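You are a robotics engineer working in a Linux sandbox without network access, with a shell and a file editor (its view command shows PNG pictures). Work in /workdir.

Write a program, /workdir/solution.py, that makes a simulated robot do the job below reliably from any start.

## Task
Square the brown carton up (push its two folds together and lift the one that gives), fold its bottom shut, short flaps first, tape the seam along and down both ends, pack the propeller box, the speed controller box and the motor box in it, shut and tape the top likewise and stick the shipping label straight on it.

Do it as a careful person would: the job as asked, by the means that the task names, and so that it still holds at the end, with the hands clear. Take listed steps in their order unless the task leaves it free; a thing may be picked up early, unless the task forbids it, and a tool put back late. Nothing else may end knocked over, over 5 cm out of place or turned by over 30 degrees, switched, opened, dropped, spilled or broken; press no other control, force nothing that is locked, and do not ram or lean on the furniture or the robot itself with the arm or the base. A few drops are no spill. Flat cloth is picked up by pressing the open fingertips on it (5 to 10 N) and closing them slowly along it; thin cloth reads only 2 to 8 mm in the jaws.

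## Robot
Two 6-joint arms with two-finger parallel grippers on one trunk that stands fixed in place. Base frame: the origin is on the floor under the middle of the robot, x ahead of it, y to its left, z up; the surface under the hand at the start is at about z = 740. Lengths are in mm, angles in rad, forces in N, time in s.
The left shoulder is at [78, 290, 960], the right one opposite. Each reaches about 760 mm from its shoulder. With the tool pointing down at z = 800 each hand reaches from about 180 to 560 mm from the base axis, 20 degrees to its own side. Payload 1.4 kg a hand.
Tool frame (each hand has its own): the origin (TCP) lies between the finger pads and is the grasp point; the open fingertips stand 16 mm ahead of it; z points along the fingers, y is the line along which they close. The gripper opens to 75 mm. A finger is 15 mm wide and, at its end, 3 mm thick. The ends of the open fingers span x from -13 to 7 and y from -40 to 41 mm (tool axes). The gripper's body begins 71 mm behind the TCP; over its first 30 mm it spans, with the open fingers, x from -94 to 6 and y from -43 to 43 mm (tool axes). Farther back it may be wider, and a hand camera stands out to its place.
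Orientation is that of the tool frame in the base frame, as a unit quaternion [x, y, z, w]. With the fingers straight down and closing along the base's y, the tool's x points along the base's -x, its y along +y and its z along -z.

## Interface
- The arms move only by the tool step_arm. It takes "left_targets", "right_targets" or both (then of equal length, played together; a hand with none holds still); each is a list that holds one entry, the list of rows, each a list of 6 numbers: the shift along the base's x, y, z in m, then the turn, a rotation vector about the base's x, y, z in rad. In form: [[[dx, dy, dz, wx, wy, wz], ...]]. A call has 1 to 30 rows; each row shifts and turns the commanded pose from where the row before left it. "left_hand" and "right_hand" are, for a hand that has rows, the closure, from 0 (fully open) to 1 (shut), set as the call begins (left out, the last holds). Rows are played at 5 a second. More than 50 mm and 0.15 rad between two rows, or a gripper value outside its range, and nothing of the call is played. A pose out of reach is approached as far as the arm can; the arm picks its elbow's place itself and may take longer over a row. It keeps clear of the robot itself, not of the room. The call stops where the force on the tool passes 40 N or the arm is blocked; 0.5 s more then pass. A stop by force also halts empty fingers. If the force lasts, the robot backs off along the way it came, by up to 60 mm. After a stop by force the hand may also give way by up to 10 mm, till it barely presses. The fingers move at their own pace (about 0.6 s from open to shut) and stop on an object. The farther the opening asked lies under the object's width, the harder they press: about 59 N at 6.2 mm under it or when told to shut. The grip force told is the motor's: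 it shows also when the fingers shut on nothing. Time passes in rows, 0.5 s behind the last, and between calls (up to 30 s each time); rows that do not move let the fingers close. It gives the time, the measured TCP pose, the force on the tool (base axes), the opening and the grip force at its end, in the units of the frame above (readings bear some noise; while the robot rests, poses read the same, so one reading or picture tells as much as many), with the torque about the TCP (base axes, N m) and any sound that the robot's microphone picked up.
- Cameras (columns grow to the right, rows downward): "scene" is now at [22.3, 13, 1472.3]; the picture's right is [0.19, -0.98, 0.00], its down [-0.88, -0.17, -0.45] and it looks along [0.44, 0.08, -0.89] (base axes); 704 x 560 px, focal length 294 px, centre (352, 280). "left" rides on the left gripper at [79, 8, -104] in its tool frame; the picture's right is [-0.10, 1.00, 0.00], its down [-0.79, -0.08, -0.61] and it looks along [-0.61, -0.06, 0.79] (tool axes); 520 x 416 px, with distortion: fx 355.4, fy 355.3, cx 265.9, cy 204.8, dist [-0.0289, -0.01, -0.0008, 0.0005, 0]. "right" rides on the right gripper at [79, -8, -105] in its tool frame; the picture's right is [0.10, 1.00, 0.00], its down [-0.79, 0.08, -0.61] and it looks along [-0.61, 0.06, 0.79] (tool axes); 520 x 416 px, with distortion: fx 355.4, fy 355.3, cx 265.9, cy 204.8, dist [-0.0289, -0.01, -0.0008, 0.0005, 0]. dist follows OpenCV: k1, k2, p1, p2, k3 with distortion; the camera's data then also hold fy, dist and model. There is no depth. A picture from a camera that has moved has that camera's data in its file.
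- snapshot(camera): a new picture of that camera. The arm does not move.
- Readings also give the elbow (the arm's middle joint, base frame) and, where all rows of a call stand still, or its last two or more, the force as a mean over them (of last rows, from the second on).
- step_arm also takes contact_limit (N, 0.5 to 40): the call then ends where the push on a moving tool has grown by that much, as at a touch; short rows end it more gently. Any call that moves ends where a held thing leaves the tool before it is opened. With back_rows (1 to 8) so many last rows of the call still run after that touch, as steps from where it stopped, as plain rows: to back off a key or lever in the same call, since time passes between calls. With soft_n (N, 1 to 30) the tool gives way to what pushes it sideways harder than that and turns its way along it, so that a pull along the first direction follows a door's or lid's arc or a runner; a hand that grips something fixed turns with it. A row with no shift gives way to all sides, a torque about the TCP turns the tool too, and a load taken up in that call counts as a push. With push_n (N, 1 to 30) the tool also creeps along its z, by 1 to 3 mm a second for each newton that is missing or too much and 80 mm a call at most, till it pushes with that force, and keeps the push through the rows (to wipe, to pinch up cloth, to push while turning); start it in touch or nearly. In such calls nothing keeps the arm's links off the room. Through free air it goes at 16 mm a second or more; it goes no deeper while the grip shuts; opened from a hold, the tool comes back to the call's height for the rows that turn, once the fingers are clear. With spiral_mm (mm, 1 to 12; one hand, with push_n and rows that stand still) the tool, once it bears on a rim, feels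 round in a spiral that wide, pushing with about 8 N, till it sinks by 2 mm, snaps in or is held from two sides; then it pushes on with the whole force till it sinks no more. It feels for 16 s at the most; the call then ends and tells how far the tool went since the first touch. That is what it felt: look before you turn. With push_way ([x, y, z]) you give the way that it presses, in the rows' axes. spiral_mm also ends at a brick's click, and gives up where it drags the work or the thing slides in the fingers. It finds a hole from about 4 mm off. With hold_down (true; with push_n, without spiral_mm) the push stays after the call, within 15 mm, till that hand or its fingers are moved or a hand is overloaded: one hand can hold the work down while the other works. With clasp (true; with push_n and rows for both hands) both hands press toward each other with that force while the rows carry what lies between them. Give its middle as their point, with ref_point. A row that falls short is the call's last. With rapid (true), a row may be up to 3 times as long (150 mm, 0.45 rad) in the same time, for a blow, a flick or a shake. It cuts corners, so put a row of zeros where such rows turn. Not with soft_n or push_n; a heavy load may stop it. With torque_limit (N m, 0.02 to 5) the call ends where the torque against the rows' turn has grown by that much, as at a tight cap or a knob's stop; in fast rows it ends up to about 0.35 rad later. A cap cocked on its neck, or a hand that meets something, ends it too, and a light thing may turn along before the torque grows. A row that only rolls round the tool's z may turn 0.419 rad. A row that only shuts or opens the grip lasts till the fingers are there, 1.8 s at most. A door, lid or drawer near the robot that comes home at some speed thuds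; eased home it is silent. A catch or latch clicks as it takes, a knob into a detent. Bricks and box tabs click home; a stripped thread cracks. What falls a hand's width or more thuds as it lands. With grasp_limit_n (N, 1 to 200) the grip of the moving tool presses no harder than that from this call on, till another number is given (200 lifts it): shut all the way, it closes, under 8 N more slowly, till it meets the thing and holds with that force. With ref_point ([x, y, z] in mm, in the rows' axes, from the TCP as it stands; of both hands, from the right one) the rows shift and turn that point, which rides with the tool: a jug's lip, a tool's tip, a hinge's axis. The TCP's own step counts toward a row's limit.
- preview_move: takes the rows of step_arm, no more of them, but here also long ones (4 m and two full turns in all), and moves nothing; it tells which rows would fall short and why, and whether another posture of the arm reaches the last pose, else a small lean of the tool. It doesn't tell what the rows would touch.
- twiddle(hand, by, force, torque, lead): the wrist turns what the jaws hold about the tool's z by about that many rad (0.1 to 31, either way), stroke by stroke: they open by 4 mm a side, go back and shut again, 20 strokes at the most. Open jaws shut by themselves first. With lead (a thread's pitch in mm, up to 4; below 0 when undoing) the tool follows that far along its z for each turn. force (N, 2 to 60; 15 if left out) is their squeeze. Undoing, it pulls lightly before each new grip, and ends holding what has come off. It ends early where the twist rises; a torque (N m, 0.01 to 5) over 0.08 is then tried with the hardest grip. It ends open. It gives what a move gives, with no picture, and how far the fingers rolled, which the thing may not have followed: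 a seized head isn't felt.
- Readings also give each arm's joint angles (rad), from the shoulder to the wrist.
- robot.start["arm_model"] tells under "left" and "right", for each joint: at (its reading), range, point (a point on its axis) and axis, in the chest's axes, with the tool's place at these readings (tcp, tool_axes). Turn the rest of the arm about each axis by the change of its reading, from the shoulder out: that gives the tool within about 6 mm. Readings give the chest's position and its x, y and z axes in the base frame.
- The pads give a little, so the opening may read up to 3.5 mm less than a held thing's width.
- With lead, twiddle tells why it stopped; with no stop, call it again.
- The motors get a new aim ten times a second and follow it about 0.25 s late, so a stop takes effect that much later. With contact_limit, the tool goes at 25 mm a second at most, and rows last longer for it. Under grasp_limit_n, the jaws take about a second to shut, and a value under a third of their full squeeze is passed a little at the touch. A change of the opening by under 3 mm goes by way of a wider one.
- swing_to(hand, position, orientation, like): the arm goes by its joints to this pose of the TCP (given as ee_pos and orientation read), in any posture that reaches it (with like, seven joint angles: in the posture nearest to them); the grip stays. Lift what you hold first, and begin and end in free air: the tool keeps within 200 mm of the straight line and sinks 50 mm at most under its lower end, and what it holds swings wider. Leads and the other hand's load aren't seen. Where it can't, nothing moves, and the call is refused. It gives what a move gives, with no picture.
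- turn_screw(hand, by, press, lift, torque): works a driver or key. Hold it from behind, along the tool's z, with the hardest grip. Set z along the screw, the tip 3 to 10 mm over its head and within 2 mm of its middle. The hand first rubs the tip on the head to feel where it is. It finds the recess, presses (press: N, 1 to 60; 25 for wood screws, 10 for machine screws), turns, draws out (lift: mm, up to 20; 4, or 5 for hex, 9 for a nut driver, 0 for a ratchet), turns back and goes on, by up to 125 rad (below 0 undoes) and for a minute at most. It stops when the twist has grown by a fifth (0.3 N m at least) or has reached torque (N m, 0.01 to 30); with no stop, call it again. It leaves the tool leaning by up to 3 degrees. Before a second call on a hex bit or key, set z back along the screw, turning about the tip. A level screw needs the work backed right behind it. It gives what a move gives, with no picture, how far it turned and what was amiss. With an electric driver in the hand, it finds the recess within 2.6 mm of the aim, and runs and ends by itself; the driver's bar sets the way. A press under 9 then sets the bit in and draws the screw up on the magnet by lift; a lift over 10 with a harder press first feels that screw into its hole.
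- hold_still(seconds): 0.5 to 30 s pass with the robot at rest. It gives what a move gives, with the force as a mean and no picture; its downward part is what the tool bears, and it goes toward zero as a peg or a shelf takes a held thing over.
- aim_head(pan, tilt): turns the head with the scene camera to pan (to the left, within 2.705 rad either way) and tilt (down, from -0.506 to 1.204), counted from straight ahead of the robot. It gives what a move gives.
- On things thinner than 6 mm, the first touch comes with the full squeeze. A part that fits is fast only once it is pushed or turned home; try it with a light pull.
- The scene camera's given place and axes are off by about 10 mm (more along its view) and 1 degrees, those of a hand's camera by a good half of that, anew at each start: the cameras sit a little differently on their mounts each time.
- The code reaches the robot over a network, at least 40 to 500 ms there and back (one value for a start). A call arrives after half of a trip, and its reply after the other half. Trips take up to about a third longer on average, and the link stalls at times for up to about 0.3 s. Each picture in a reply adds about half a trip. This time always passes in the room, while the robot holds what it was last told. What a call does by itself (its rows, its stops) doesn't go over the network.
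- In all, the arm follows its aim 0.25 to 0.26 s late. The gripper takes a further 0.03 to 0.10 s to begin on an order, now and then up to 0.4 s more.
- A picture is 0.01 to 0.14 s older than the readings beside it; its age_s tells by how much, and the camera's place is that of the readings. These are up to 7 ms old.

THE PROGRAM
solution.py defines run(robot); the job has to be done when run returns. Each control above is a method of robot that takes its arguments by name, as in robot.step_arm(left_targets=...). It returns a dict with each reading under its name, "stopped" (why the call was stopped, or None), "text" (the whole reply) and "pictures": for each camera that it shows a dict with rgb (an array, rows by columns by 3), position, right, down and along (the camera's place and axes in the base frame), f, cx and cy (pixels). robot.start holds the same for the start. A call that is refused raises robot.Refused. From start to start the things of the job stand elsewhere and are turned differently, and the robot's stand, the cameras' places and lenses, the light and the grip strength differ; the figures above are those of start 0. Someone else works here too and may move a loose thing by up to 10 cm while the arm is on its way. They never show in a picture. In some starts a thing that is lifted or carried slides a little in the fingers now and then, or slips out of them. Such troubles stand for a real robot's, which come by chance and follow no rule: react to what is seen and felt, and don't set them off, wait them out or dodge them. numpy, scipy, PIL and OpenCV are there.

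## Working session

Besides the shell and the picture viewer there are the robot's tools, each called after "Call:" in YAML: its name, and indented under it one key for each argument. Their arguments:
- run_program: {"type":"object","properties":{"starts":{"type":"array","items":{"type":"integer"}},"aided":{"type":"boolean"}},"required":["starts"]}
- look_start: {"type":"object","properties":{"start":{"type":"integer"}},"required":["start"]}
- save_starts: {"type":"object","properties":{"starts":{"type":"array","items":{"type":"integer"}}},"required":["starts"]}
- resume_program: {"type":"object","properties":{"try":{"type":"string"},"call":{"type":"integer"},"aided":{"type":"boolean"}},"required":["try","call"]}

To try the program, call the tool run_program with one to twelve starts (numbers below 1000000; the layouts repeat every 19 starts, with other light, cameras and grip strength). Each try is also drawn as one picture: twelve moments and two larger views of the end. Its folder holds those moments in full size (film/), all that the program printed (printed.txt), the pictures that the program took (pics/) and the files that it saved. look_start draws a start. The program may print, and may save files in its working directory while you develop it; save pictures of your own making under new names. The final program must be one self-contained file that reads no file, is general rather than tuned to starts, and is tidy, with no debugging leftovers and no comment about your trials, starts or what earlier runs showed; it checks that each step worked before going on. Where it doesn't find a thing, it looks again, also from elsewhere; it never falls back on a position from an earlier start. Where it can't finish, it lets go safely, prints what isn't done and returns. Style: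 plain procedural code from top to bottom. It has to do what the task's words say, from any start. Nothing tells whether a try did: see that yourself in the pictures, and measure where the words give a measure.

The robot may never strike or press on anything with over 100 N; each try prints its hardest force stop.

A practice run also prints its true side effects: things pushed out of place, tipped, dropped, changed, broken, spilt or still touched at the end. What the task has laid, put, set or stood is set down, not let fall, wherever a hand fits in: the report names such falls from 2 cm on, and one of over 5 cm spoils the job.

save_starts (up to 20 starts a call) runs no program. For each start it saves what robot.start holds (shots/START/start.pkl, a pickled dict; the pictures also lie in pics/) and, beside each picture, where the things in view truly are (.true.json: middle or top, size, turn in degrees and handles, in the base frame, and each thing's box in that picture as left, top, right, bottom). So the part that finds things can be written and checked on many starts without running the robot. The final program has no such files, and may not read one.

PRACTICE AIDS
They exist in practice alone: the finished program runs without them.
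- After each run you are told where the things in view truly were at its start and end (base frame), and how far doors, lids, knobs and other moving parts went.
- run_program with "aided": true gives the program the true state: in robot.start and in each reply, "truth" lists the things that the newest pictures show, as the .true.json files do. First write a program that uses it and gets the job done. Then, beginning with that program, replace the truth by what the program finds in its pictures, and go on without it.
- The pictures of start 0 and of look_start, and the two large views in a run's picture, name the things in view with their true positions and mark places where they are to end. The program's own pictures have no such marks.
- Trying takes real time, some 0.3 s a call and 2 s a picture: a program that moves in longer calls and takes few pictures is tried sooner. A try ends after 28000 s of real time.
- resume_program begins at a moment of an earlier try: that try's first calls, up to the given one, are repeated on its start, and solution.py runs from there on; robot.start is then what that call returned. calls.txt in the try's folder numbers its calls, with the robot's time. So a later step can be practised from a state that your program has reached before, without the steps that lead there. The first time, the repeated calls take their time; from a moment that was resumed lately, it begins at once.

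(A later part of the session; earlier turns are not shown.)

```bash
cd /workdir; cat src/e_vision.py src/f_finding.py
```

```text
# ------------------------------------------------------------------ seeing

# The ranges of hue, saturation and brightness; the table's brightness is 1.
COLOURS = {'card': ((25, 45), (.2, .85), (.08, 2)), 'tape': ((22, 38), (.54, 1), (.15, 2)),
           'red': ((-14, 11), (.33, 1), (.15, 2)), 'orange': ((11, 26), (.28, 1), (.2, 2)),
           'green': ((120, 170), (.22, 1), (.12, 2)), 'blue': ((198, 235), (.28, 1), (.27, 2)),
           'slate': ((180, 260), (.06, .36), (.08, .6)), 'dark': ((-60, 300), (0, .4), (0, .4)),
           'light': ((-60, 300), (0, .16), (.45, 3))}
HEAD_ERRORS = np.r_[8, 8, 12, [DEG] * 3]


def place_view(view, errors):
    """Give a view its camera's true position and axes, from the errors of its arm or head."""
    if view.camera == 'scene':
        view.p, view.R = view.read_p + errors[:3], view.read_R @ rotmat(errors[3:])
    else:
        p, R = true_pose(view.camera, view.q, view.load, errors)
        mount_p, mount_R = world.arms[view.camera].mount
        view.p, view.R = p + R @ (mount_p + errors[12:15]), R @ rotmat(errors[15:18]) @ mount_R
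    return view


def project(view, points):
    local = (points - view.p) @ view.R
    xy = local[..., :2] / np.maximum(local[..., 2:], 20)
    k1, k2, p1, p2 = view.dist
    r2 = np.minimum((xy ** 2).sum(-1, keepdims=True), 2)
    near = np.clip(xy, -1.5, 1.5)
    skew = 2 * near * (near @ [[p2], [p1]]) + r2 * [p2, p1]
    return (xy * (1 + k1 * r2 + k2 * r2 ** 2) + skew) * view.f + view.centre


def on_plane(view, pixel, z):
    """Where the ray through a pixel meets a height, lens distortion aside."""
    ray = view.R @ np.r_[(pixel - view.centre) / view.f, 1]
    return view.p + ray * (z - view.p[2]) / min(ray[2], -0.05)


def paint(mask, corners, value=1):
    hull = cv2.convexHull((16 * corners).astype(np.int32))
    cv2.fillConvexPoly(mask, hull, value, shift=4)


def silhouette(view, solids):
    mask = np.zeros(view.rgb.shape[:2], np.uint8)
    for solid in solids:
        paint(mask, project(view, solid))
    return mask > 0


def prepare(view):
    """Balance a view's colours on the grey table and mark what the robot hides."""
    pixels = view.rgb[::4, ::4].reshape(-1, 3).astype(float)
    grey = pixels[np.ptp(pixels, axis=1) <= 0.2 * pixels.max(1)]
    white = np.median(grey[grey.sum(1) >= np.percentile(grey.sum(1), 65)], 0)
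    view.image = (view.rgb / white).astype(np.float32)
    view.hsv = cv2.cvtColor(cv2.GaussianBlur(view.image, (0, 0), 0.6), cv2.COLOR_RGB2HSV)
    view.hsv[..., 0] = (view.hsv[..., 0] + 60) % 360 - 60
    hidden = silhouette(view, FIXTURES[:1] + 8 * AHEAD if view.camera == 'scene' else []).astype(np.uint8)
    for hand, spheres in view.arms.items():
        for sphere in spheres[:17] if hand == view.camera else spheres:
            if (sphere[:3] - view.p) @ view.R[:, 2] > sphere[3] + 25:
                across = np.linalg.svd((sphere[:3] - view.p)[None])[2][1:]
                paint(hidden, project(view, sphere[:3] + disc(ZERO, sphere[3], [0])[:, :2] @ across))
    view.hidden = hidden > 0
    return view


def take(camera):
    picture = world.robot.snapshot(camera=camera)['pictures'][camera]
    view = SimpleNamespace(
        camera=camera, rgb=picture['rgb'], read_p=np.array(picture['position'], float),
        read_R=np.array([picture[key] for key in ('right', 'down', 'along')], float).T,
        f=np.array([picture['f'], picture.get('fy', picture['f'])]),
        centre=np.array([picture['cx'], picture['cy']]), dist=picture.get('dist', np.zeros(4))[:4],
        arms={hand: spheres_now(hand) for hand in HANDS})
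    if camera == 'scene':
        return prepare(place_view(view, world.head_errors))
    arm = world.arms[camera]
    R = view.read_R @ arm.mount[1].T
    view.q = inverse_chain(camera, view.read_p - R @ arm.mount[0], R)[0] - BACKLASH * arm.drift
    links = chain(camera, view.q)
    view.load = weight_torques(links) + outer_torques(camera, links, arm.goal.point, arm.goal.force)
    return prepare(place_view(view, arm.errors))


def shows(view, colour):
    low, high = np.array(COLOURS[colour]).T
    return ((view.hsv >= low) & (view.hsv <= high)).all(-1)


def evidence(view, colour, unsure=()):
    """For each pixel 1 where it has the colour, -1 where it has not, and 0 where there is doubt."""
    found = shows(view, colour)
    doubt = np.where(found, silhouette(view, unsure), view.hidden | shows(view, 'dark'))
    if colour == 'slate':
        doubt |= view.hidden
    return np.where(doubt, 0, np.where(found, 1, -1)).astype(np.float32)


def blobs(view, marks, z, count=3):
    """The middles of the largest patches of evidence, as places at a height."""
    mask = cv2.morphologyEx((marks > 0).astype(np.uint8), cv2.MORPH_OPEN, np.ones((2, 2)))
    _, _, stats, middles = cv2.connectedComponentsWithStats(mask)
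    order = 1 + np.argsort(-stats[1:, 4])
    places = [on_plane(view, middles[i], z) for i in order if stats[i, 4] > 20]
    return [p[:2] for p in places if 150 < p[0] < 850 and -950 < p[1] < 520][:count]


def scorer(view, marks, around, reach, size=220):
    """A function that sums the evidence under solids, less their holes, near some points."""
    uv = project(view, (around.reshape(-1, 1, 3) + reach * (2 * CUBE - 1) * [1, 1, 0]).reshape(-1, 3))
    low, high = np.maximum(uv.min(0), 0), np.minimum(uv.max(0), marks.shape[::-1])
    scale = size / max(*(high - low), 10)
    patch = cv2.warpAffine(cv2.GaussianBlur(marks, (0, 0), 0.8), scale * np.c_[np.eye(2), -low], (size, size))

    def score(solids, holes=()):
        mask = np.zeros((size, size), np.uint8)
        for value, parts in ((1, solids), (0, holes)):
            for part in parts:
                paint(mask, (project(view, part) - low) * scale, value)
        return float(cv2.mean(patch, mask)[0] * cv2.countNonZero(mask)) / scale ** 2
    return score


def climb(score, x, steps, halvings=5):
    """The nearest peak of a score, by a pattern search."""
    x, steps = np.array(x, float), np.diag(np.array(steps, float))
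    best = score(x)
    for _ in range(halvings):
        for _ in range(12):
            before = best
            for step in np.vstack([steps, -steps]):
                value = score(x + step)
                if value > best:
                    best, x = value, x + step
            if best == before:
                break
        steps /= 2
    return x, best


def outline(view, solids, spacing):
    """Points along the silhouette of boxes: their box, its corners' weights and outward normals."""
    index, weights, normals = [], [], []
    corners = project(view, solids)
    for i, uv in enumerate(corners):
        hull = cv2.convexHull(uv.astype(np.float32), returnPoints=False)[:, 0]
        for a, b in zip(hull, np.roll(hull, 1)):
            run = uv[b] - uv[a]
            count = int(min(norm(run), 700) / spacing)
            t = (np.arange(count)[:, None] + 0.5) / max(count, 1)
            index += [i] * count
            weights += list((1 - t) * np.eye(8)[a] + t * np.eye(8)[b])
            normals += [unit(run[::-1] * [-1, 1])] * count
    index, weights, normals = np.array(index, int), np.reshape(weights, (-1, 8)), np.reshape(normals, (-1, 2))
    uv = project(view, (weights[:, None] @ solids[index])[:, 0])
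    covered = silhouette(view, solids)
    keep = ((uv > 6) & (uv < np.array(covered.shape[::-1]) - 7)).all(1)
    for distance in (2, 3.5, 6):
        x, y = np.round((uv + distance * normals) * keep[:, None]).astype(int).T
        keep &= ~covered[y, x] & ~view.hidden[y, x]
    return index[keep], weights[keep], normals[keep], uv[keep]


def card_edges(view, solids, reach):
    """Where the card really meets a light background along the outline of the boxes."""
    index, weights, normals, uv = outline(view, solids, 4 if view.camera == 'scene' else 8)
    t = np.arange(-reach - 4, reach + 4.1, 0.5)
    at = (np.vstack([uv, [0, 0]])[:, None] + t[:, None] * np.vstack([normals, [0, 0]])[:, None]).astype(np.float32)
    layers = np.dstack([view.image[..., 2], shows(view, 'card'), shows(view, 'light')]).astype(np.float32)
    blue, card, light = np.moveaxis(cv2.blur(cv2.remap(layers, at, None, cv2.INTER_LINEAR), (3, 1))[:-1], -1, 0)
    rise = blue[:, 9:-7] - blue[:, 7:-9]
    fits = (np.maximum(card[:, :-16], card[:, 3:-13]) > 0.6) & (light[:, 14:-2] > 0.6)
    score = rise * fits * (1 - 0.5 * np.abs(t[8:-8]) / reach)
    row, k = np.arange(len(uv)), 1 + score[:, 1:-1].argmax(1)
    a, b, c = (rise[row, k + d] for d in (-1, 0, 1))
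    offset = t[8 + k] + 0.5 * np.clip(0.5 * (a - c) / np.minimum(a - 2 * b + c, -1e-6), -1, 1)
    good = score[row, k] > 0.05
    return SimpleNamespace(view=view, index=index[good], weights=weights[good], normals=normals[good],
                           uv=(uv + offset[:, None] * normals)[good], sought=len(uv))


def edge_misses(edges, solids):
    """By how many pixels the boxes' outline misses each edge point."""
    points = (edges.weights[:, None] @ solids[edges.index])[:, 0]
    return ((project(edges.view, points) - edges.uv) * edges.normals).sum(1)


def softened(misses, scale=0.7):
    """Residuals in which gross misses count for little."""
    return np.sign(misses) * scale * np.sqrt(np.log1p((misses / scale) ** 2))


def viewpoints(hand, target, distances, room):
    """Many free poses from which the hand's camera has a target in view, and their joints."""
    random = np.random.default_rng(0)
    count = 1500
    R = (Rz(random.uniform(-180, 180, count)) @ Ry(-75 * random.uniform(0, 1, count))
         @ Rz(random.uniform(-180, 180, count)) @ DOWN)
    sight = R @ unit(np.array([-0.42, 0, 0.9]))
    p = target - sight * random.uniform(*distances, (count, 1)) - R @ world.arms[hand].mount[0]
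    q, margin = inverse_chain(hand, p, R)
    good = np.flatnonzero((margin > 0.2) & (sight[:, 2] < -0.55))
    spheres = arm_spheres(hand, q[good], 75)
    good = good[(clearance(spheres, np.concatenate([obstacles(), TABLE_TOP])) > room)
                & (sphere_gap(spheres, spheres_now(OTHER[hand])) > 60)]
    return [Goal(p[i], R[i], jaws=75.0) for i in good], q[good]


def spread_views(hand, target, count):
    """Poses that view a target with the arm in postures as unlike as can be, in a short tour."""
    goals, q = viewpoints(hand, target, (290, 400), 45)
    q = q * [1.5, 1.5, 1.5, 1, 1, 0.5]
    chosen = [norm(q - q.mean(0), axis=1).argmin()]
    while len(chosen) < count:
        chosen.append(norm(q[:, None] - q[chosen], axis=2).min(1).argmax())
    tour = [chosen.pop(0)]
    while chosen:
        tour.append(chosen.pop(np.abs(q[chosen] - q[tour[-1]])[:, 3:].sum(1).argmin()))
    return [goals[i] for i in tour]


def open_tips(view, errors):
    """Where the ends of the open fingers should lie in their own camera's picture."""
    p, R = true_pose(view.camera, view.q, view.load, errors)
    return project(view, p + grid([3.45], (39.65, -39.65), [16]) @ R.T)


def seen_tips(views):
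    """Where those ends do lie: they stay dark in all of a hand's pictures."""
    bright = np.percentile([view.image.max(2) for view in views], 75, axis=0).astype(np.float32)
    tips = []
    for middle in open_tips(views[0], world.arms[views[0].camera].errors):
        dark = cv2.resize(cv2.getRectSubPix(bright, (121, 161), tuple(middle)), None, fx=4, fy=4) < 0.5
        labels = cv2.connectedComponents(dark.astype(np.uint8))[1]
        y, x = np.nonzero(labels == np.bincount(labels[-1], dark[-1]).argmax())
        top = y < y.min() + 20
        tips.append(middle + (np.array([x[top].mean(), y[top].mean()]) + 0.5) / 4 - [60.5, 80.5])
    return np.array(tips)


def fit_errors(views):
    """The errors of both arms and of the head with which all views show one and the same carton."""
    shape = carton_slabs(world.carton._replace(place=ZERO))
    spread = np.r_[ARM_ERRORS, ARM_ERRORS, HEAD_ERRORS, 100, 100, 100]

    def placed(x):
        errors = dict(zip((*HANDS, 'scene', 'carton'), np.split(x * spread, (24, 48, 54))))
        for view in views:
            place_view(view, errors[view.camera])
        return errors, at_place(shape, world.carton.place + errors['carton'])

    def residuals(x):
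        errors, solids = placed(x)
        misses = np.concatenate([edge_misses(found, solids) for found in edges])
        tips_off = np.ravel([open_tips(own[hand][0], errors[hand]) - tips[hand] for hand in HANDS])
        return np.r_[x, 0.4 * softened(misses, reach / 2), 1.2 * softened(tips_off, 2 * reach)]

    own = {hand: [view for view in views if view.camera == hand] for hand in HANDS}
    tips = {hand: seen_tips(own[hand]) for hand in HANDS}
    edges, x = [], np.zeros(57)
    for view in views:
        score = scorer(view, evidence(view, 'card'), placed(x)[1], 100)
        shift = climb(lambda d: score(at_place(shape, world.carton.place + d[:3]) + d[3] * UP),
                      np.zeros(4), (16, 16, 4, 8))[0]
        edges.append(card_edges(view, at_place(shape, world.carton.place + shift[:3]) + shift[3] * UP, 10))
    for reach in (8, 4, 2):
        x = least_squares(residuals, x, max_nfev=8).x
        errors, solids = placed(x)
        edges = [card_edges(view, solids, reach + 1) for view in views]
    return errors, [np.abs(edge_misses(found, solids)) for found in edges]


# ------------------------------------------------------------------ finding the things

def looks_of(name):
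    """A thing's colour, its parts of that colour, its white parts, and how it may be turned."""
    if name in BOXES:
        length, width, height = BOXES[name]
        xs, ys, top = (-length / 2, length / 2), (-width / 2, width / 2), TABLE + height
        parts = [block(xs, (-0.1 * width, ys[1]), [top]), block(xs, ys, (top - height / 4, top))]
        parts += [block([x], ys, (TABLE, top)) for x in xs]
        stripe = block(xs, (-0.43 * width, -0.1 * width), [top])
        return dict(zip(BOXES, ('orange', 'green', 'blue')))[name], parts, [stripe], range(-180, 180, 15)
    if name == 'tape gun':
        hub = disc((39, 9), 36, [GUN_HEIGHT + 24])
        handle = block((-152, -22), (-26.5, -6.5), (GUN_HEIGHT - 14, GUN_HEIGHT + 15))
        return 'red', [hub, handle], [], range(-180, 180, 12)
    if name == 'label feeder':
        return 'slate', [FEEDER], [LABEL], range(-75, 76, 15)
    return 'card', DRAWINGS, [], range(-40, 41, 8)


def without_print(view, layer):
    size = 3 if view.camera == 'scene' else 9
    return cv2.morphologyEx(layer, cv2.MORPH_CLOSE, np.ones((size, size)))


def whiteness(view):
    """Evidence for white paper, which is brighter than the table around it."""
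    level = (np.clip(view.image.max(2), 0, 2) * 127).astype(np.uint8)
    around = cv2.medianBlur(level, 61 if view.camera == 'scene' else 181) / 127
    white = without_print(view, view.image.min(2)) > 1.08 * around
    return np.where(view.hidden, 0, np.where(white, 1, -1)).astype(np.float32)


def find(view, name, near=None):
    """Where a thing is in a view, or None if it is not seen well enough."""
    colour, parts, whites, yaws = looks_of(name)
    unsure = obstacles(name, *BOXES, 'label feeder')[len(FIXTURES):] if colour == 'card' else ()
    marks = evidence(view, colour, unsure)
    if name in BOXES:
        marks = without_print(view, marks)
    white = whiteness(view) if whites else 0 * marks

    def placed(place):
        return [at_place(part, place) for part in parts], [at_place(part, place) for part in whites]

    def fit(starts, reach, steps):
        around = np.vstack([at_place(np.vstack(parts), place) for place in starts])
        coloured, blank = scorer(view, marks, around, reach), scorer(view, white, around, reach)

        def score(place):
            solids, holes = placed(place)
            return coloured(solids, holes) + (0.5 * blank(holes) if whites else 0)
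        return [climb(score, start, steps, 4) for start in sorted(starts, key=score)[-4:]]

    anchor = parts[0].mean(0)
    fits = [] if near is None else fit([near], 60, (12, 12, 6))
    for middle in blobs(view, marks, anchor[2], 6 if name == 'leaflet' else 2):
        fits += fit([np.r_[middle - (Rz(yaw) @ anchor)[:2], yaw] for yaw in yaws], 30, (6, 6, 6))
    if not fits:
        return None
    place, score = fit([max(fits, key=lambda found: found[1])[0]], 12, (2, 2, 1))[0]
    solids = placed(place)[0]
    area = scorer(view, np.ones_like(marks), np.vstack(solids), 12)(solids)
    world.quality = score / max(area, 1)
    return np.r_[place[:2], wrap(place[2])] if score > max(0.2 * area, 30) else None
```

```bash
cd /workdir; cat dev/overlay.py dev/x1.py dev/build.sh dev/dry2.py dev/off.py dev/sub.py dev/last.sh
```

```text
# ================================================================== DEV OVERLAY
import pickle, os, traceback, time as _time, copy, sys
np.set_printoptions(precision=1, suppress=True, linewidth=200)
_out = open('out.txt', 'w')
def log(*a): print(*a, file=_out, flush=True)
dev = SimpleNamespace(n=0, truth={}, seen={}, log=[], views=0, dry=False)
class Recorder:
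    def __init__(s, robot): s.robot = robot; s.start = robot.start; s.Refused = robot.Refused
    def __getattr__(s, name):
        def call(**kw):
            r = getattr(s.robot, name)(**kw); dev.n += 1
            if name == 'snapshot': dev.seen = {t['name']: t for t in r.get('truth', [])}; dev.truth.update(dev.seen)
            if r.get('heard'): log('      HEARD', r['heard'])
            for l in r.get('text', '').split('\n'):
                if 'out of reach' in l or 'leant' in l or l.startswith('stopped'): log('      !!', l.replace('out of reach, approached as far as the arm can', '')[:160])
            dev.log.append((dev.n, name, kw, {k: v for k, v in r.items() if k != 'pictures'}, {h: (a.sent.copy(), a.wanted.copy(), a.drift.copy(), a.trim.copy(), a.cargo.name) for h, a in world.arms.items()}))
            return r
        return call
def plain(x):
    if isinstance(x, tuple) and hasattr(x, '_fields'): return {'_t': type(x).__name__, **{k: plain(v) for k, v in x._asdict().items()}}
    if isinstance(x, SimpleNamespace): return {'_t': 'SimpleNamespace', **{k: plain(v) for k, v in vars(x).items() if k not in ('robot',)}}
    if isinstance(x, dict): return {k: plain(v) for k, v in x.items() if k not in ('pictures',)}
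    return x
def unplain(x):
    if isinstance(x, dict):
        d = {k: unplain(v) for k, v in x.items() if k != '_t'}
        return globals()[x['_t']](**d) if '_t' in x else d
    return x
_take = take
def take(camera):
    v = _take(camera); os.makedirs('views', exist_ok=True); dev.views += 1; v.n = dev.n
    if not dev.dry:
        d = {k: x for k, x in vars(v).items() if k in ('camera', 'read_p', 'read_R', 'f', 'centre', 'dist', 'arms', 'q', 'load', 'p', 'R', 'n')}
        pickle.dump({'view': d, 'png': cv2.imencode('.png', v.rgb)[1], 'truth': dev.seen, 'world': plain(world)}, open('views/%04d_%s.pkl' % (dev.n, camera), 'wb'))
    return v
def felt(h):
    a = world.arms[h]; q = readings(h); links = chain(h, q)
    t = STIFFNESS * (a.sent - q - a.trim - FRICTION[h] * a.drift) - outer_torques(h, links, ZERO, ZERO)
    A = np.array([torques(links, links[0] + links[1] @ a.goal.point, e) for e in np.eye(3)]).T; w = 1 / np.array([.3, 1.2, 1.2, .2, .2, .2])
    return np.linalg.lstsq(A * w[:, None], t * w, rcond=None)[0]
_play = play
def play(paths, goals, rest):
    try: _play(paths, goals, rest)
    finally:
        f = sys._getframe(1)
        while f.f_code.co_name in ('move', 'run', 'travel', 'grip', '<lambda>') and f.f_back: f = f.f_back
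        for h in paths:
            g, m = goals[h], measured(h)
            log('%4d %4.0f %s' % (dev.n, world.reply['time'], f.f_code.co_name[:12]), h[0], g.p.round(0), 'e', m.p - g.p, rotvec(m.R @ g.R.T) / DEG, 'F', felt(h), 'w%.0f' % opening(h))
def dump(): pickle.dump(dev.log, open('log.pkl', 'wb'))
def true_place(name):
    t = dev.truth.get({'tape gun': 'red tape gun', 'leaflet': 'carton leaflet'}.get(name, name))
    if not t: return None
    p = np.array([*t['centre'][:2], t['yaw']], float)
    if name in ('label feeder', 'leaflet'): p[2] = wrap(p[2] + 90)
    if name == 'leaflet': p[:2] -= (Rz(p[2]) @ [96.5, 0, 0])[:2]
    return p
WALLS = ('front', 'right', 'back', 'left')
PARTS = [w + ' wall' for w in WALLS] + [w + ' ' + e + ' flap' for e in ('bottom', 'top') for w in WALLS]
def true_carton(truth, guess):
    idx, cs, wall, flaps, known = [], [], guess.wall, np.array(guess.flaps, float), np.zeros(8, bool)
    for i, n in enumerate(PARTS):
        t = truth.get('brown carton' + (' ' + n if i else ''))
        if t:
            idx.append(i); cs.append(t['centre'])
            if i > 3: flaps[i - 4] = t['now']; known[i - 4] = True
            elif i: wall = 180 - t['now'] if i == 2 else t['now']
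    if len(idx) < 2: return None, known, 0
    c = guess._replace(wall=wall, flaps=flaps); s = carton_slabs(c._replace(place=np.zeros(3))).mean(1)[idx]
    r = least_squares(lambda x: (at_place(s, x) - cs).ravel(), np.array(guess.place, float))
    return c._replace(place=r.x), known, np.abs(r.fun).max()
def run(robot):
    robot = Recorder(robot); world.arms = {}; world.places = {}; world.carton = None; world.head_errors = np.zeros(6)
    dev.truth = {t['name']: t for t in robot.start.get('truth', [])}
    try:
        start_arms(robot)
        world.reply = robot.aim_head(pan=-0.3, tilt=1.08)
        travel(left=rest_goal('left', 12), right=rest_goal('right', 80)); take('scene')
        world.carton = true_carton(dev.truth, Carton(np.array([400, -200, 0.]), FLAT, 2.0, np.zeros(8)))[0]; c = np.r_[world.carton.place[:2], 745]; log(world.carton)
        for n in (*BOXES, 'tape gun', 'label feeder', 'leaflet'):
            if true_place(n) is not None: world.places[n] = true_place(n)
        log(world.places)
        for h in HANDS:
            for g in spread_views(h, c, 12): travel(rest=4, **{h: g}); take(h)
            for n in (('tape gun', 'motor box') if h == 'right' else (*BOXES, 'label feeder')):
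                if n not in world.places: continue
                p = np.r_[world.places[n][:2], 770]; goals, q = viewpoints(h, p, (220, 300), 35)
                if goals: travel(rest=4, **{h: min(goals, key=lambda g: (g.R @ [-.42, 0, .9])[2])}); take(h)
            rest(h)
        take('scene')
        g = shifted(world.arms['right'].goal, [60, 0, 0]); move(right=g); settle('right')
        q = readings('right'); log((world.arms['right'].sent - q) / DEG)
        p, R = chain('right', q + .05)[:2]; r = robot.swing_to(hand='right', position=p.tolist(), orientation=Rotation.from_matrix(R).as_quat().tolist()); world.reply = r
        log((q + .05 - readings('right')) / DEG, r['text'][-300:])
        log(robot.preview_move(right_targets=[[[0.001, 0, 0, 0, 0, 0]]])['text'])
    except Exception: log(traceback.format_exc())
    dump()
#!/bin/bash
# build.sh            -> final solution.py ;  build.sh x.py -> dev solution with overlay and x.py
cd /workdir; if [ -z "$1" ]; then cat src/*.py > solution.py; else cat src/*.py dev/overlay.py "$@" > solution.py; fi; python3 -m py_compile solution.py; date
# ideal-arm dry run of solution.py: dry2.py start
import sys,pickle,os,json,glob,time,numpy as np
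os.makedirs('/tmp/dry',exist_ok=True); os.chdir('/tmp/dry')
g={}; exec(compile(open('/workdir/solution.py').read(),'/workdir/solution.py','exec'),g); g['dev'].dry=True
s0=int(sys.argv[1]); st=pickle.load(open('/workdir/shots/%d/start.pkl'%s0,'rb'))
truth=[t for f in glob.glob('/workdir/shots/%d/pics/*.true.json'%s0) for t in json.load(open(f))['things']]
class Robot:
    Refused=Exception
    def __init__(s):
        s.start=dict(st,truth=truth); s.r=dict(s.start); s.P={h:g['chain'](h,np.array(st[h+'_joint angles'])[[0,1,3,4,5,6]])[:2] for h in g['HANDS']}
    def step_arm(s,**k):
        for h in g['HANDS']:
            if h+'_hand' in k: s.r[h+'_width']=75*(1-k[h+'_hand'])
            for row in k.get(h+'_targets',[[]])[0]:
                row=np.array(row); p,R=s.P[h]; s.P[h]=(p+row[:3]*1000,g['rotmat'](row[3:])@R)
                if np.linalg.norm(row[:3])>.05 or np.linalg.norm(row[3:])>.15: print('ROW TOO LONG')
            q=g['inverse_chain'](h,*s.P[h])[0]; s.r[h+'_joint angles']=[q[0],q[1],0,*q[2:]]
        s.r['time']+=.2*max(len(k.get(h+'_targets',[[]])[0]) for h in g['HANDS'])+1
        return dict(s.r)
    def __getattr__(s,n): return lambda **k: dict(s.r)
t=time.time(); r=Robot(); g['run'](r); print('cpu %.0f sim %.0f'%(time.time()-t,r.r['time']))
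"""offline: exec src + overlay in this namespace, load dumped views"""
import glob, os, sys, pickle
os.makedirs('/tmp/off', exist_ok=True); os.chdir('/tmp/off')
exec(compile(''.join(open(f).read() for f in sorted(glob.glob('/workdir/src/*.py')) + ['/workdir/dev/overlay.py']), 'src', 'exec'))
def load(path, setworld=True):
    d = pickle.load(open(path, 'rb')); v = SimpleNamespace(**d['view']); v.rgb = cv2.imdecode(d['png'], 1); v.truth = d['truth']; v.path = path
    v.world = d['world']
    if setworld: vars(world).update(vars(unplain(d['world'])))
    if 'prepare' in globals(): prepare(v)
    return v
def views(run, cam=''): return sorted(glob.glob('/workdir/runs/%s/views/*%s.pkl' % (run, cam)))
def mont(ims, cols, path='/tmp/m.png', w=None):
    if w: ims = [cv2.resize(i, (w, int(w * i.shape[0] / i.shape[1])), interpolation=cv2.INTER_AREA if w < i.shape[1] else cv2.INTER_CUBIC) for i in ims]
    H, W = max(i.shape[0] for i in ims), max(i.shape[1] for i in ims); out = np.zeros((H * -(-len(ims) // cols), W * cols, 3), np.uint8)
    for k, i in enumerate(ims): out[k // cols * H:k // cols * H + i.shape[0], k % cols * W:k % cols * W + i.shape[1]] = i
    cv2.imwrite(path, out[..., ::-1])
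S8 = (1, 2, 4, 6, 9, 12, 14, 18)
def calibrated(s):
    """views of run 042 with their calibrated cameras, moved into the true frame"""
    E = pickle.load(open('/workdir/dev/cal042.pkl', 'rb'))[s]; vs = [load(p) for p in views('042_start%d' % s)]
    L = {e[0]: e for e in pickle.load(open('/workdir/runs/042_start%d/log.pkl' % s, 'rb'))}; dev.truth = {}
    c = np.r_[E['true'][:2], 0]; R = Rz(-E['carton'][2])
    for v in vs:
        if v.camera != 'scene': v.q = v.q - BACKLASH * L[v.n][4][v.camera][2]
        place_view(v, E[v.camera]); v.p = c + R @ (v.p - c - E['carton'] * [1, 1, 0]); v.R = R @ v.R; dev.truth.update(v.truth)
    return vs
def ortho(v, place, z, half, k=3, R=None):
    g = np.stack(np.meshgrid(np.arange(-half[0] * k, half[0] * k), -np.arange(-half[1] * k, half[1] * k)), -1) / k
    P = np.dstack([g, 0 * g[..., 0]]); P = at_place((P if R is None else P @ R.T) + np.array(z if np.ndim(z) else [0, 0, z]), place)
    return cv2.remap(v.rgb, project(v, P).astype(np.float32), None, cv2.INTER_CUBIC)
def ticks(im, k, step=10):
    im = im.copy(); h, w = im.shape[:2]
    for t in range(-300, 301, step):
        c = (255, 255, 0) if t % 50 == 0 else (0, 255, 255); l = 14 if t % 50 == 0 else 7
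        for y in (0, h // 2 - l // 2, h - l): cv2.line(im, (int(w // 2 + t * k), y), (int(w // 2 + t * k), y + l), c)
        for x in (0, w // 2 - l // 2, w - l): cv2.line(im, (x, int(h // 2 + t * k)), (x + l, int(h // 2 + t * k)), c)
    return im
def sub(f,*pairs):
    f='/workdir/'+f; s=open(f).read()
    for a,b in zip(pairs[::2],pairs[1::2]):
        assert s.count(a)==1,(f,a,s.count(a)); s=s.replace(a,b)
    open(f,'w').write(s)
#!/bin/bash
ls -d /workdir/runs/* | tail -${1:-1} | head -1
```

View /workdir/start0/pics/000_scene.png

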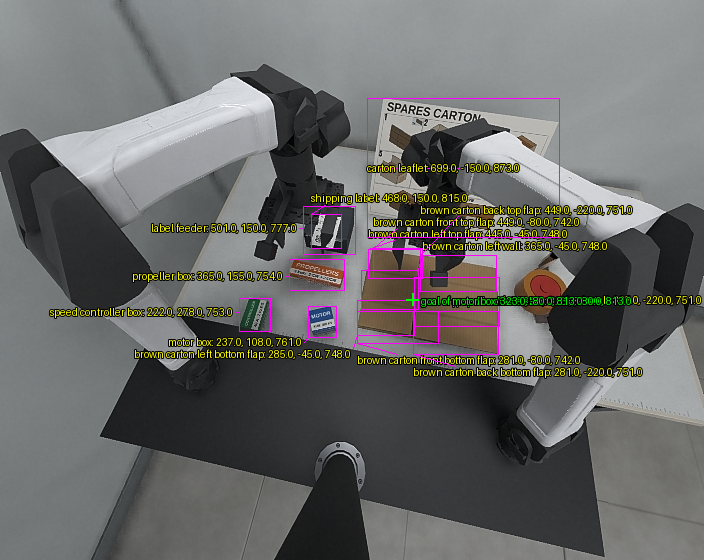

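```bash
cd /workdir; cat dev/e11.py; echo ------; cat dev/e14.py; echo ------; cat dev/e16.py; echo -----; cat dev/e18.py
```

```text
def run(robot):
    begin(robot); call('aim_head',pan=-0.35,tilt=1.1)
    park_gun()
    for h in HANDS: ref(h,TIP)
    jgo(left=([355,45,800],lean(0,10)),right=([365,-345,800],lean(0,0)),left_hand=1,right_hand=1)
    go(left=([355,45,744],),right=([365,-345,743],),step=7,still=2)
    go(left=([355,28,744],None,[0,-2,0]),right=([365,-328,743],None,[0,2,0]),step=4,still=3)
    believe(p=[425,-230,746])
    go(left=([415,-52,744],lean(0,20),[.3,-2.3,0]),right=([425,-408,743],None,[.3,1.7,0]),step=8,still=3)
    go(left=([415,-40,745],),right=([425,-420,745],)); go(left=([410,-35,800],),right=([425,-425,800],))
    see('a0'); c,R=S.mem['p'],S.mem['R']; X=R[:,0]; Yw=R@LYING.T; A=c-175*X; A[2]=743.7; up=np.array([0,0,1.]); base=A-3.7*up
    ref('left',TIP+[0,3,0]); ref('right',TIP-[0,6,0])
    jgo(left=(base-12*X+30*up,Yw@Rz(15*DEG)@RL(48)),right=(base+366*X+30*up,Yw@RR(45)),left_hand=1,right_hand=1-6/75)
    go(left=(base-12*X,),right=(base+366*X,),step=5)
    L=base-4*X
    go(left=(L,None,2*X-up),right=(base+358*X,None,-2*X-up),step=3,still=3); snap('left','l0'); snap('right','r0')
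    go(left=(L,None,7*X-4*up),right=(None,None,-7*X-2*up),still=2); see(); snap('left','l1'); snap('right','r1')
    ref('right',TIP+[0,6,0])
    def C(t): return A+(210+140*np.cos(t*DEG))*X+140*np.sin(t*DEG)*up
    def to(t,F,**kw):
        d=A-C(t); d/=np.linalg.norm(d); believe(p=(A+C(t))/2,wall=t)
        go(left=(L,None,-F*(d@X)*X-4*up),right=(C(t),None,F*d),step=6,**kw)
    to(2,8); to(9,8)
    for F in (8,10,12,14,16,18):
        to(9,F,still=3); see()
        if S.mem['wall']>5 or DRY: break
    else: return
    for t,F in ((14,12),(20,9),(30,7),(60,6),(90,5),(110,5)):
        to(t,F,still=2); see('a%d'%t)
    believe(p=(A+C(90))/2,wall=90)
    go(right=(C(110),)); go(right=(C(110)+70*X+50*up,),step=8); go(left=(L-15*X+50*up,),step=8,still=3); see('b0')
    go(left=(L-40*X+120*up,),right=(C(110)+90*X+60*up,lean(60,30,-60)),still=3); see('b1')
------
def run(robot):
    begin(robot,'022',40); X=S.mem['R'][:,0]; up=np.array([0,0,1.]); A=S.mem['p']-105*X-70*(np.cos(114.5*DEG)*X+np.sin(114.5*DEG)*up); L=S.goal['left'][0]
    def C(t,r=140): return A+(210+r*np.cos(t*DEG))*X+r*np.sin(t*DEG)*up
    def bel(t): believe(p=(A+C(t))/2,wall=t)
    go(right=(C(114),None,-6*up),left=(L,None,1.*X-2*up),step=8); go(left=(L,)); go(left=[(L-40*X+[-30,0,35],),(L-120*X+[-80,0,180],)]); see('a0')
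    for top in (135,148,158):
        for t in range(118,top,6): bel(t); go(right=(C(t),None,-np.interp(t,[115,135,160],[6,4.5,4])*up),step=8,still=0,quiet=True)
        bel(top); go(right=(C(top),None,-4.5*up),step=8,still=3); see('f%d'%top)
        bel(100); go(right=[(C(t),None,-np.interp(t,[90,115,135],[4,4,3])*up) for t in range(top-6,99,-6)],step=12); 
        rest=2+.6*(top-10); bel(rest); go(right=[(C(t),None,-3*up) for t in np.linspace(100,rest,4)],step=12); see(); go(right=(C(rest),)); go(right=(C(rest)+15*up,),still=4); see('b%d'%top)
        A=S.mem['p']-105*X-70*(np.cos(S.mem['wall']*DEG)*X+np.sin(S.mem['wall']*DEG)*up); t=S.mem['wall']
        if top<158:
            go(right=(C(t),),step=5); go(right=(C(t),None,-7*up)); go(right=[(C(u),None,-7*up+2*np.cos(u*DEG+.4)*-X) for u in np.linspace(t,114,6)],step=8); see()
    go(right=(C(90)+60*X+60*up,),step=12,still=3); see('c')
------
def run(robot):
    begin(robot,'030',20); m=S.mem; yaw=yawof(m['R'])-5; K={'left':3,'right':1}
    for h in HANDS: ref(h,MID)
    R={'left':endtool('left',yaw,33,3),'right':endtool('right',yaw,30,6)}
    def at(t,f=1,back=0,r=55): return {h:onflap(K[h],t,r,0,R[h],f*min(3,.3+2.2*t/90),back) for h in HANDS}
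    def path(ts,**k): P=[at(t,**k) for t in ts]; believe(flaps={1:ts[-1],3:ts[-1]}); return {h:[p[h] for p in P] for h in HANDS}
    jgo(**{h:(g[0]+40*UP,g[1]) for h,g in at(0,0,25).items()},left_hand=1,right_hand=1); go(**at(0,0,12))
    for a,b in ((0,30),(30,60),(60,90),(90,120),(120,138)):
        go(**path(np.linspace(a,b,4)),step=6,still=2); see('f%d'%b)
    snap('left','l'); snap('right','r')
    go(**path(np.linspace(138,70,6),f=0),step=10,still=2); see('b')
-----
def run(robot):
    begin(robot,'031',16); m=S.mem
    go(**{h:(S.goal[h][0]+[0,-25*SIDE[h],75],) for h in HANDS},step=15)
    jgo(right=([400,-400,980],lean(0,30)),left=([400,70,1010],endtool('left',10,50,10)))
    pinchfold(0,72,42,'n'); pinchfold(2,72,42,'f')
```

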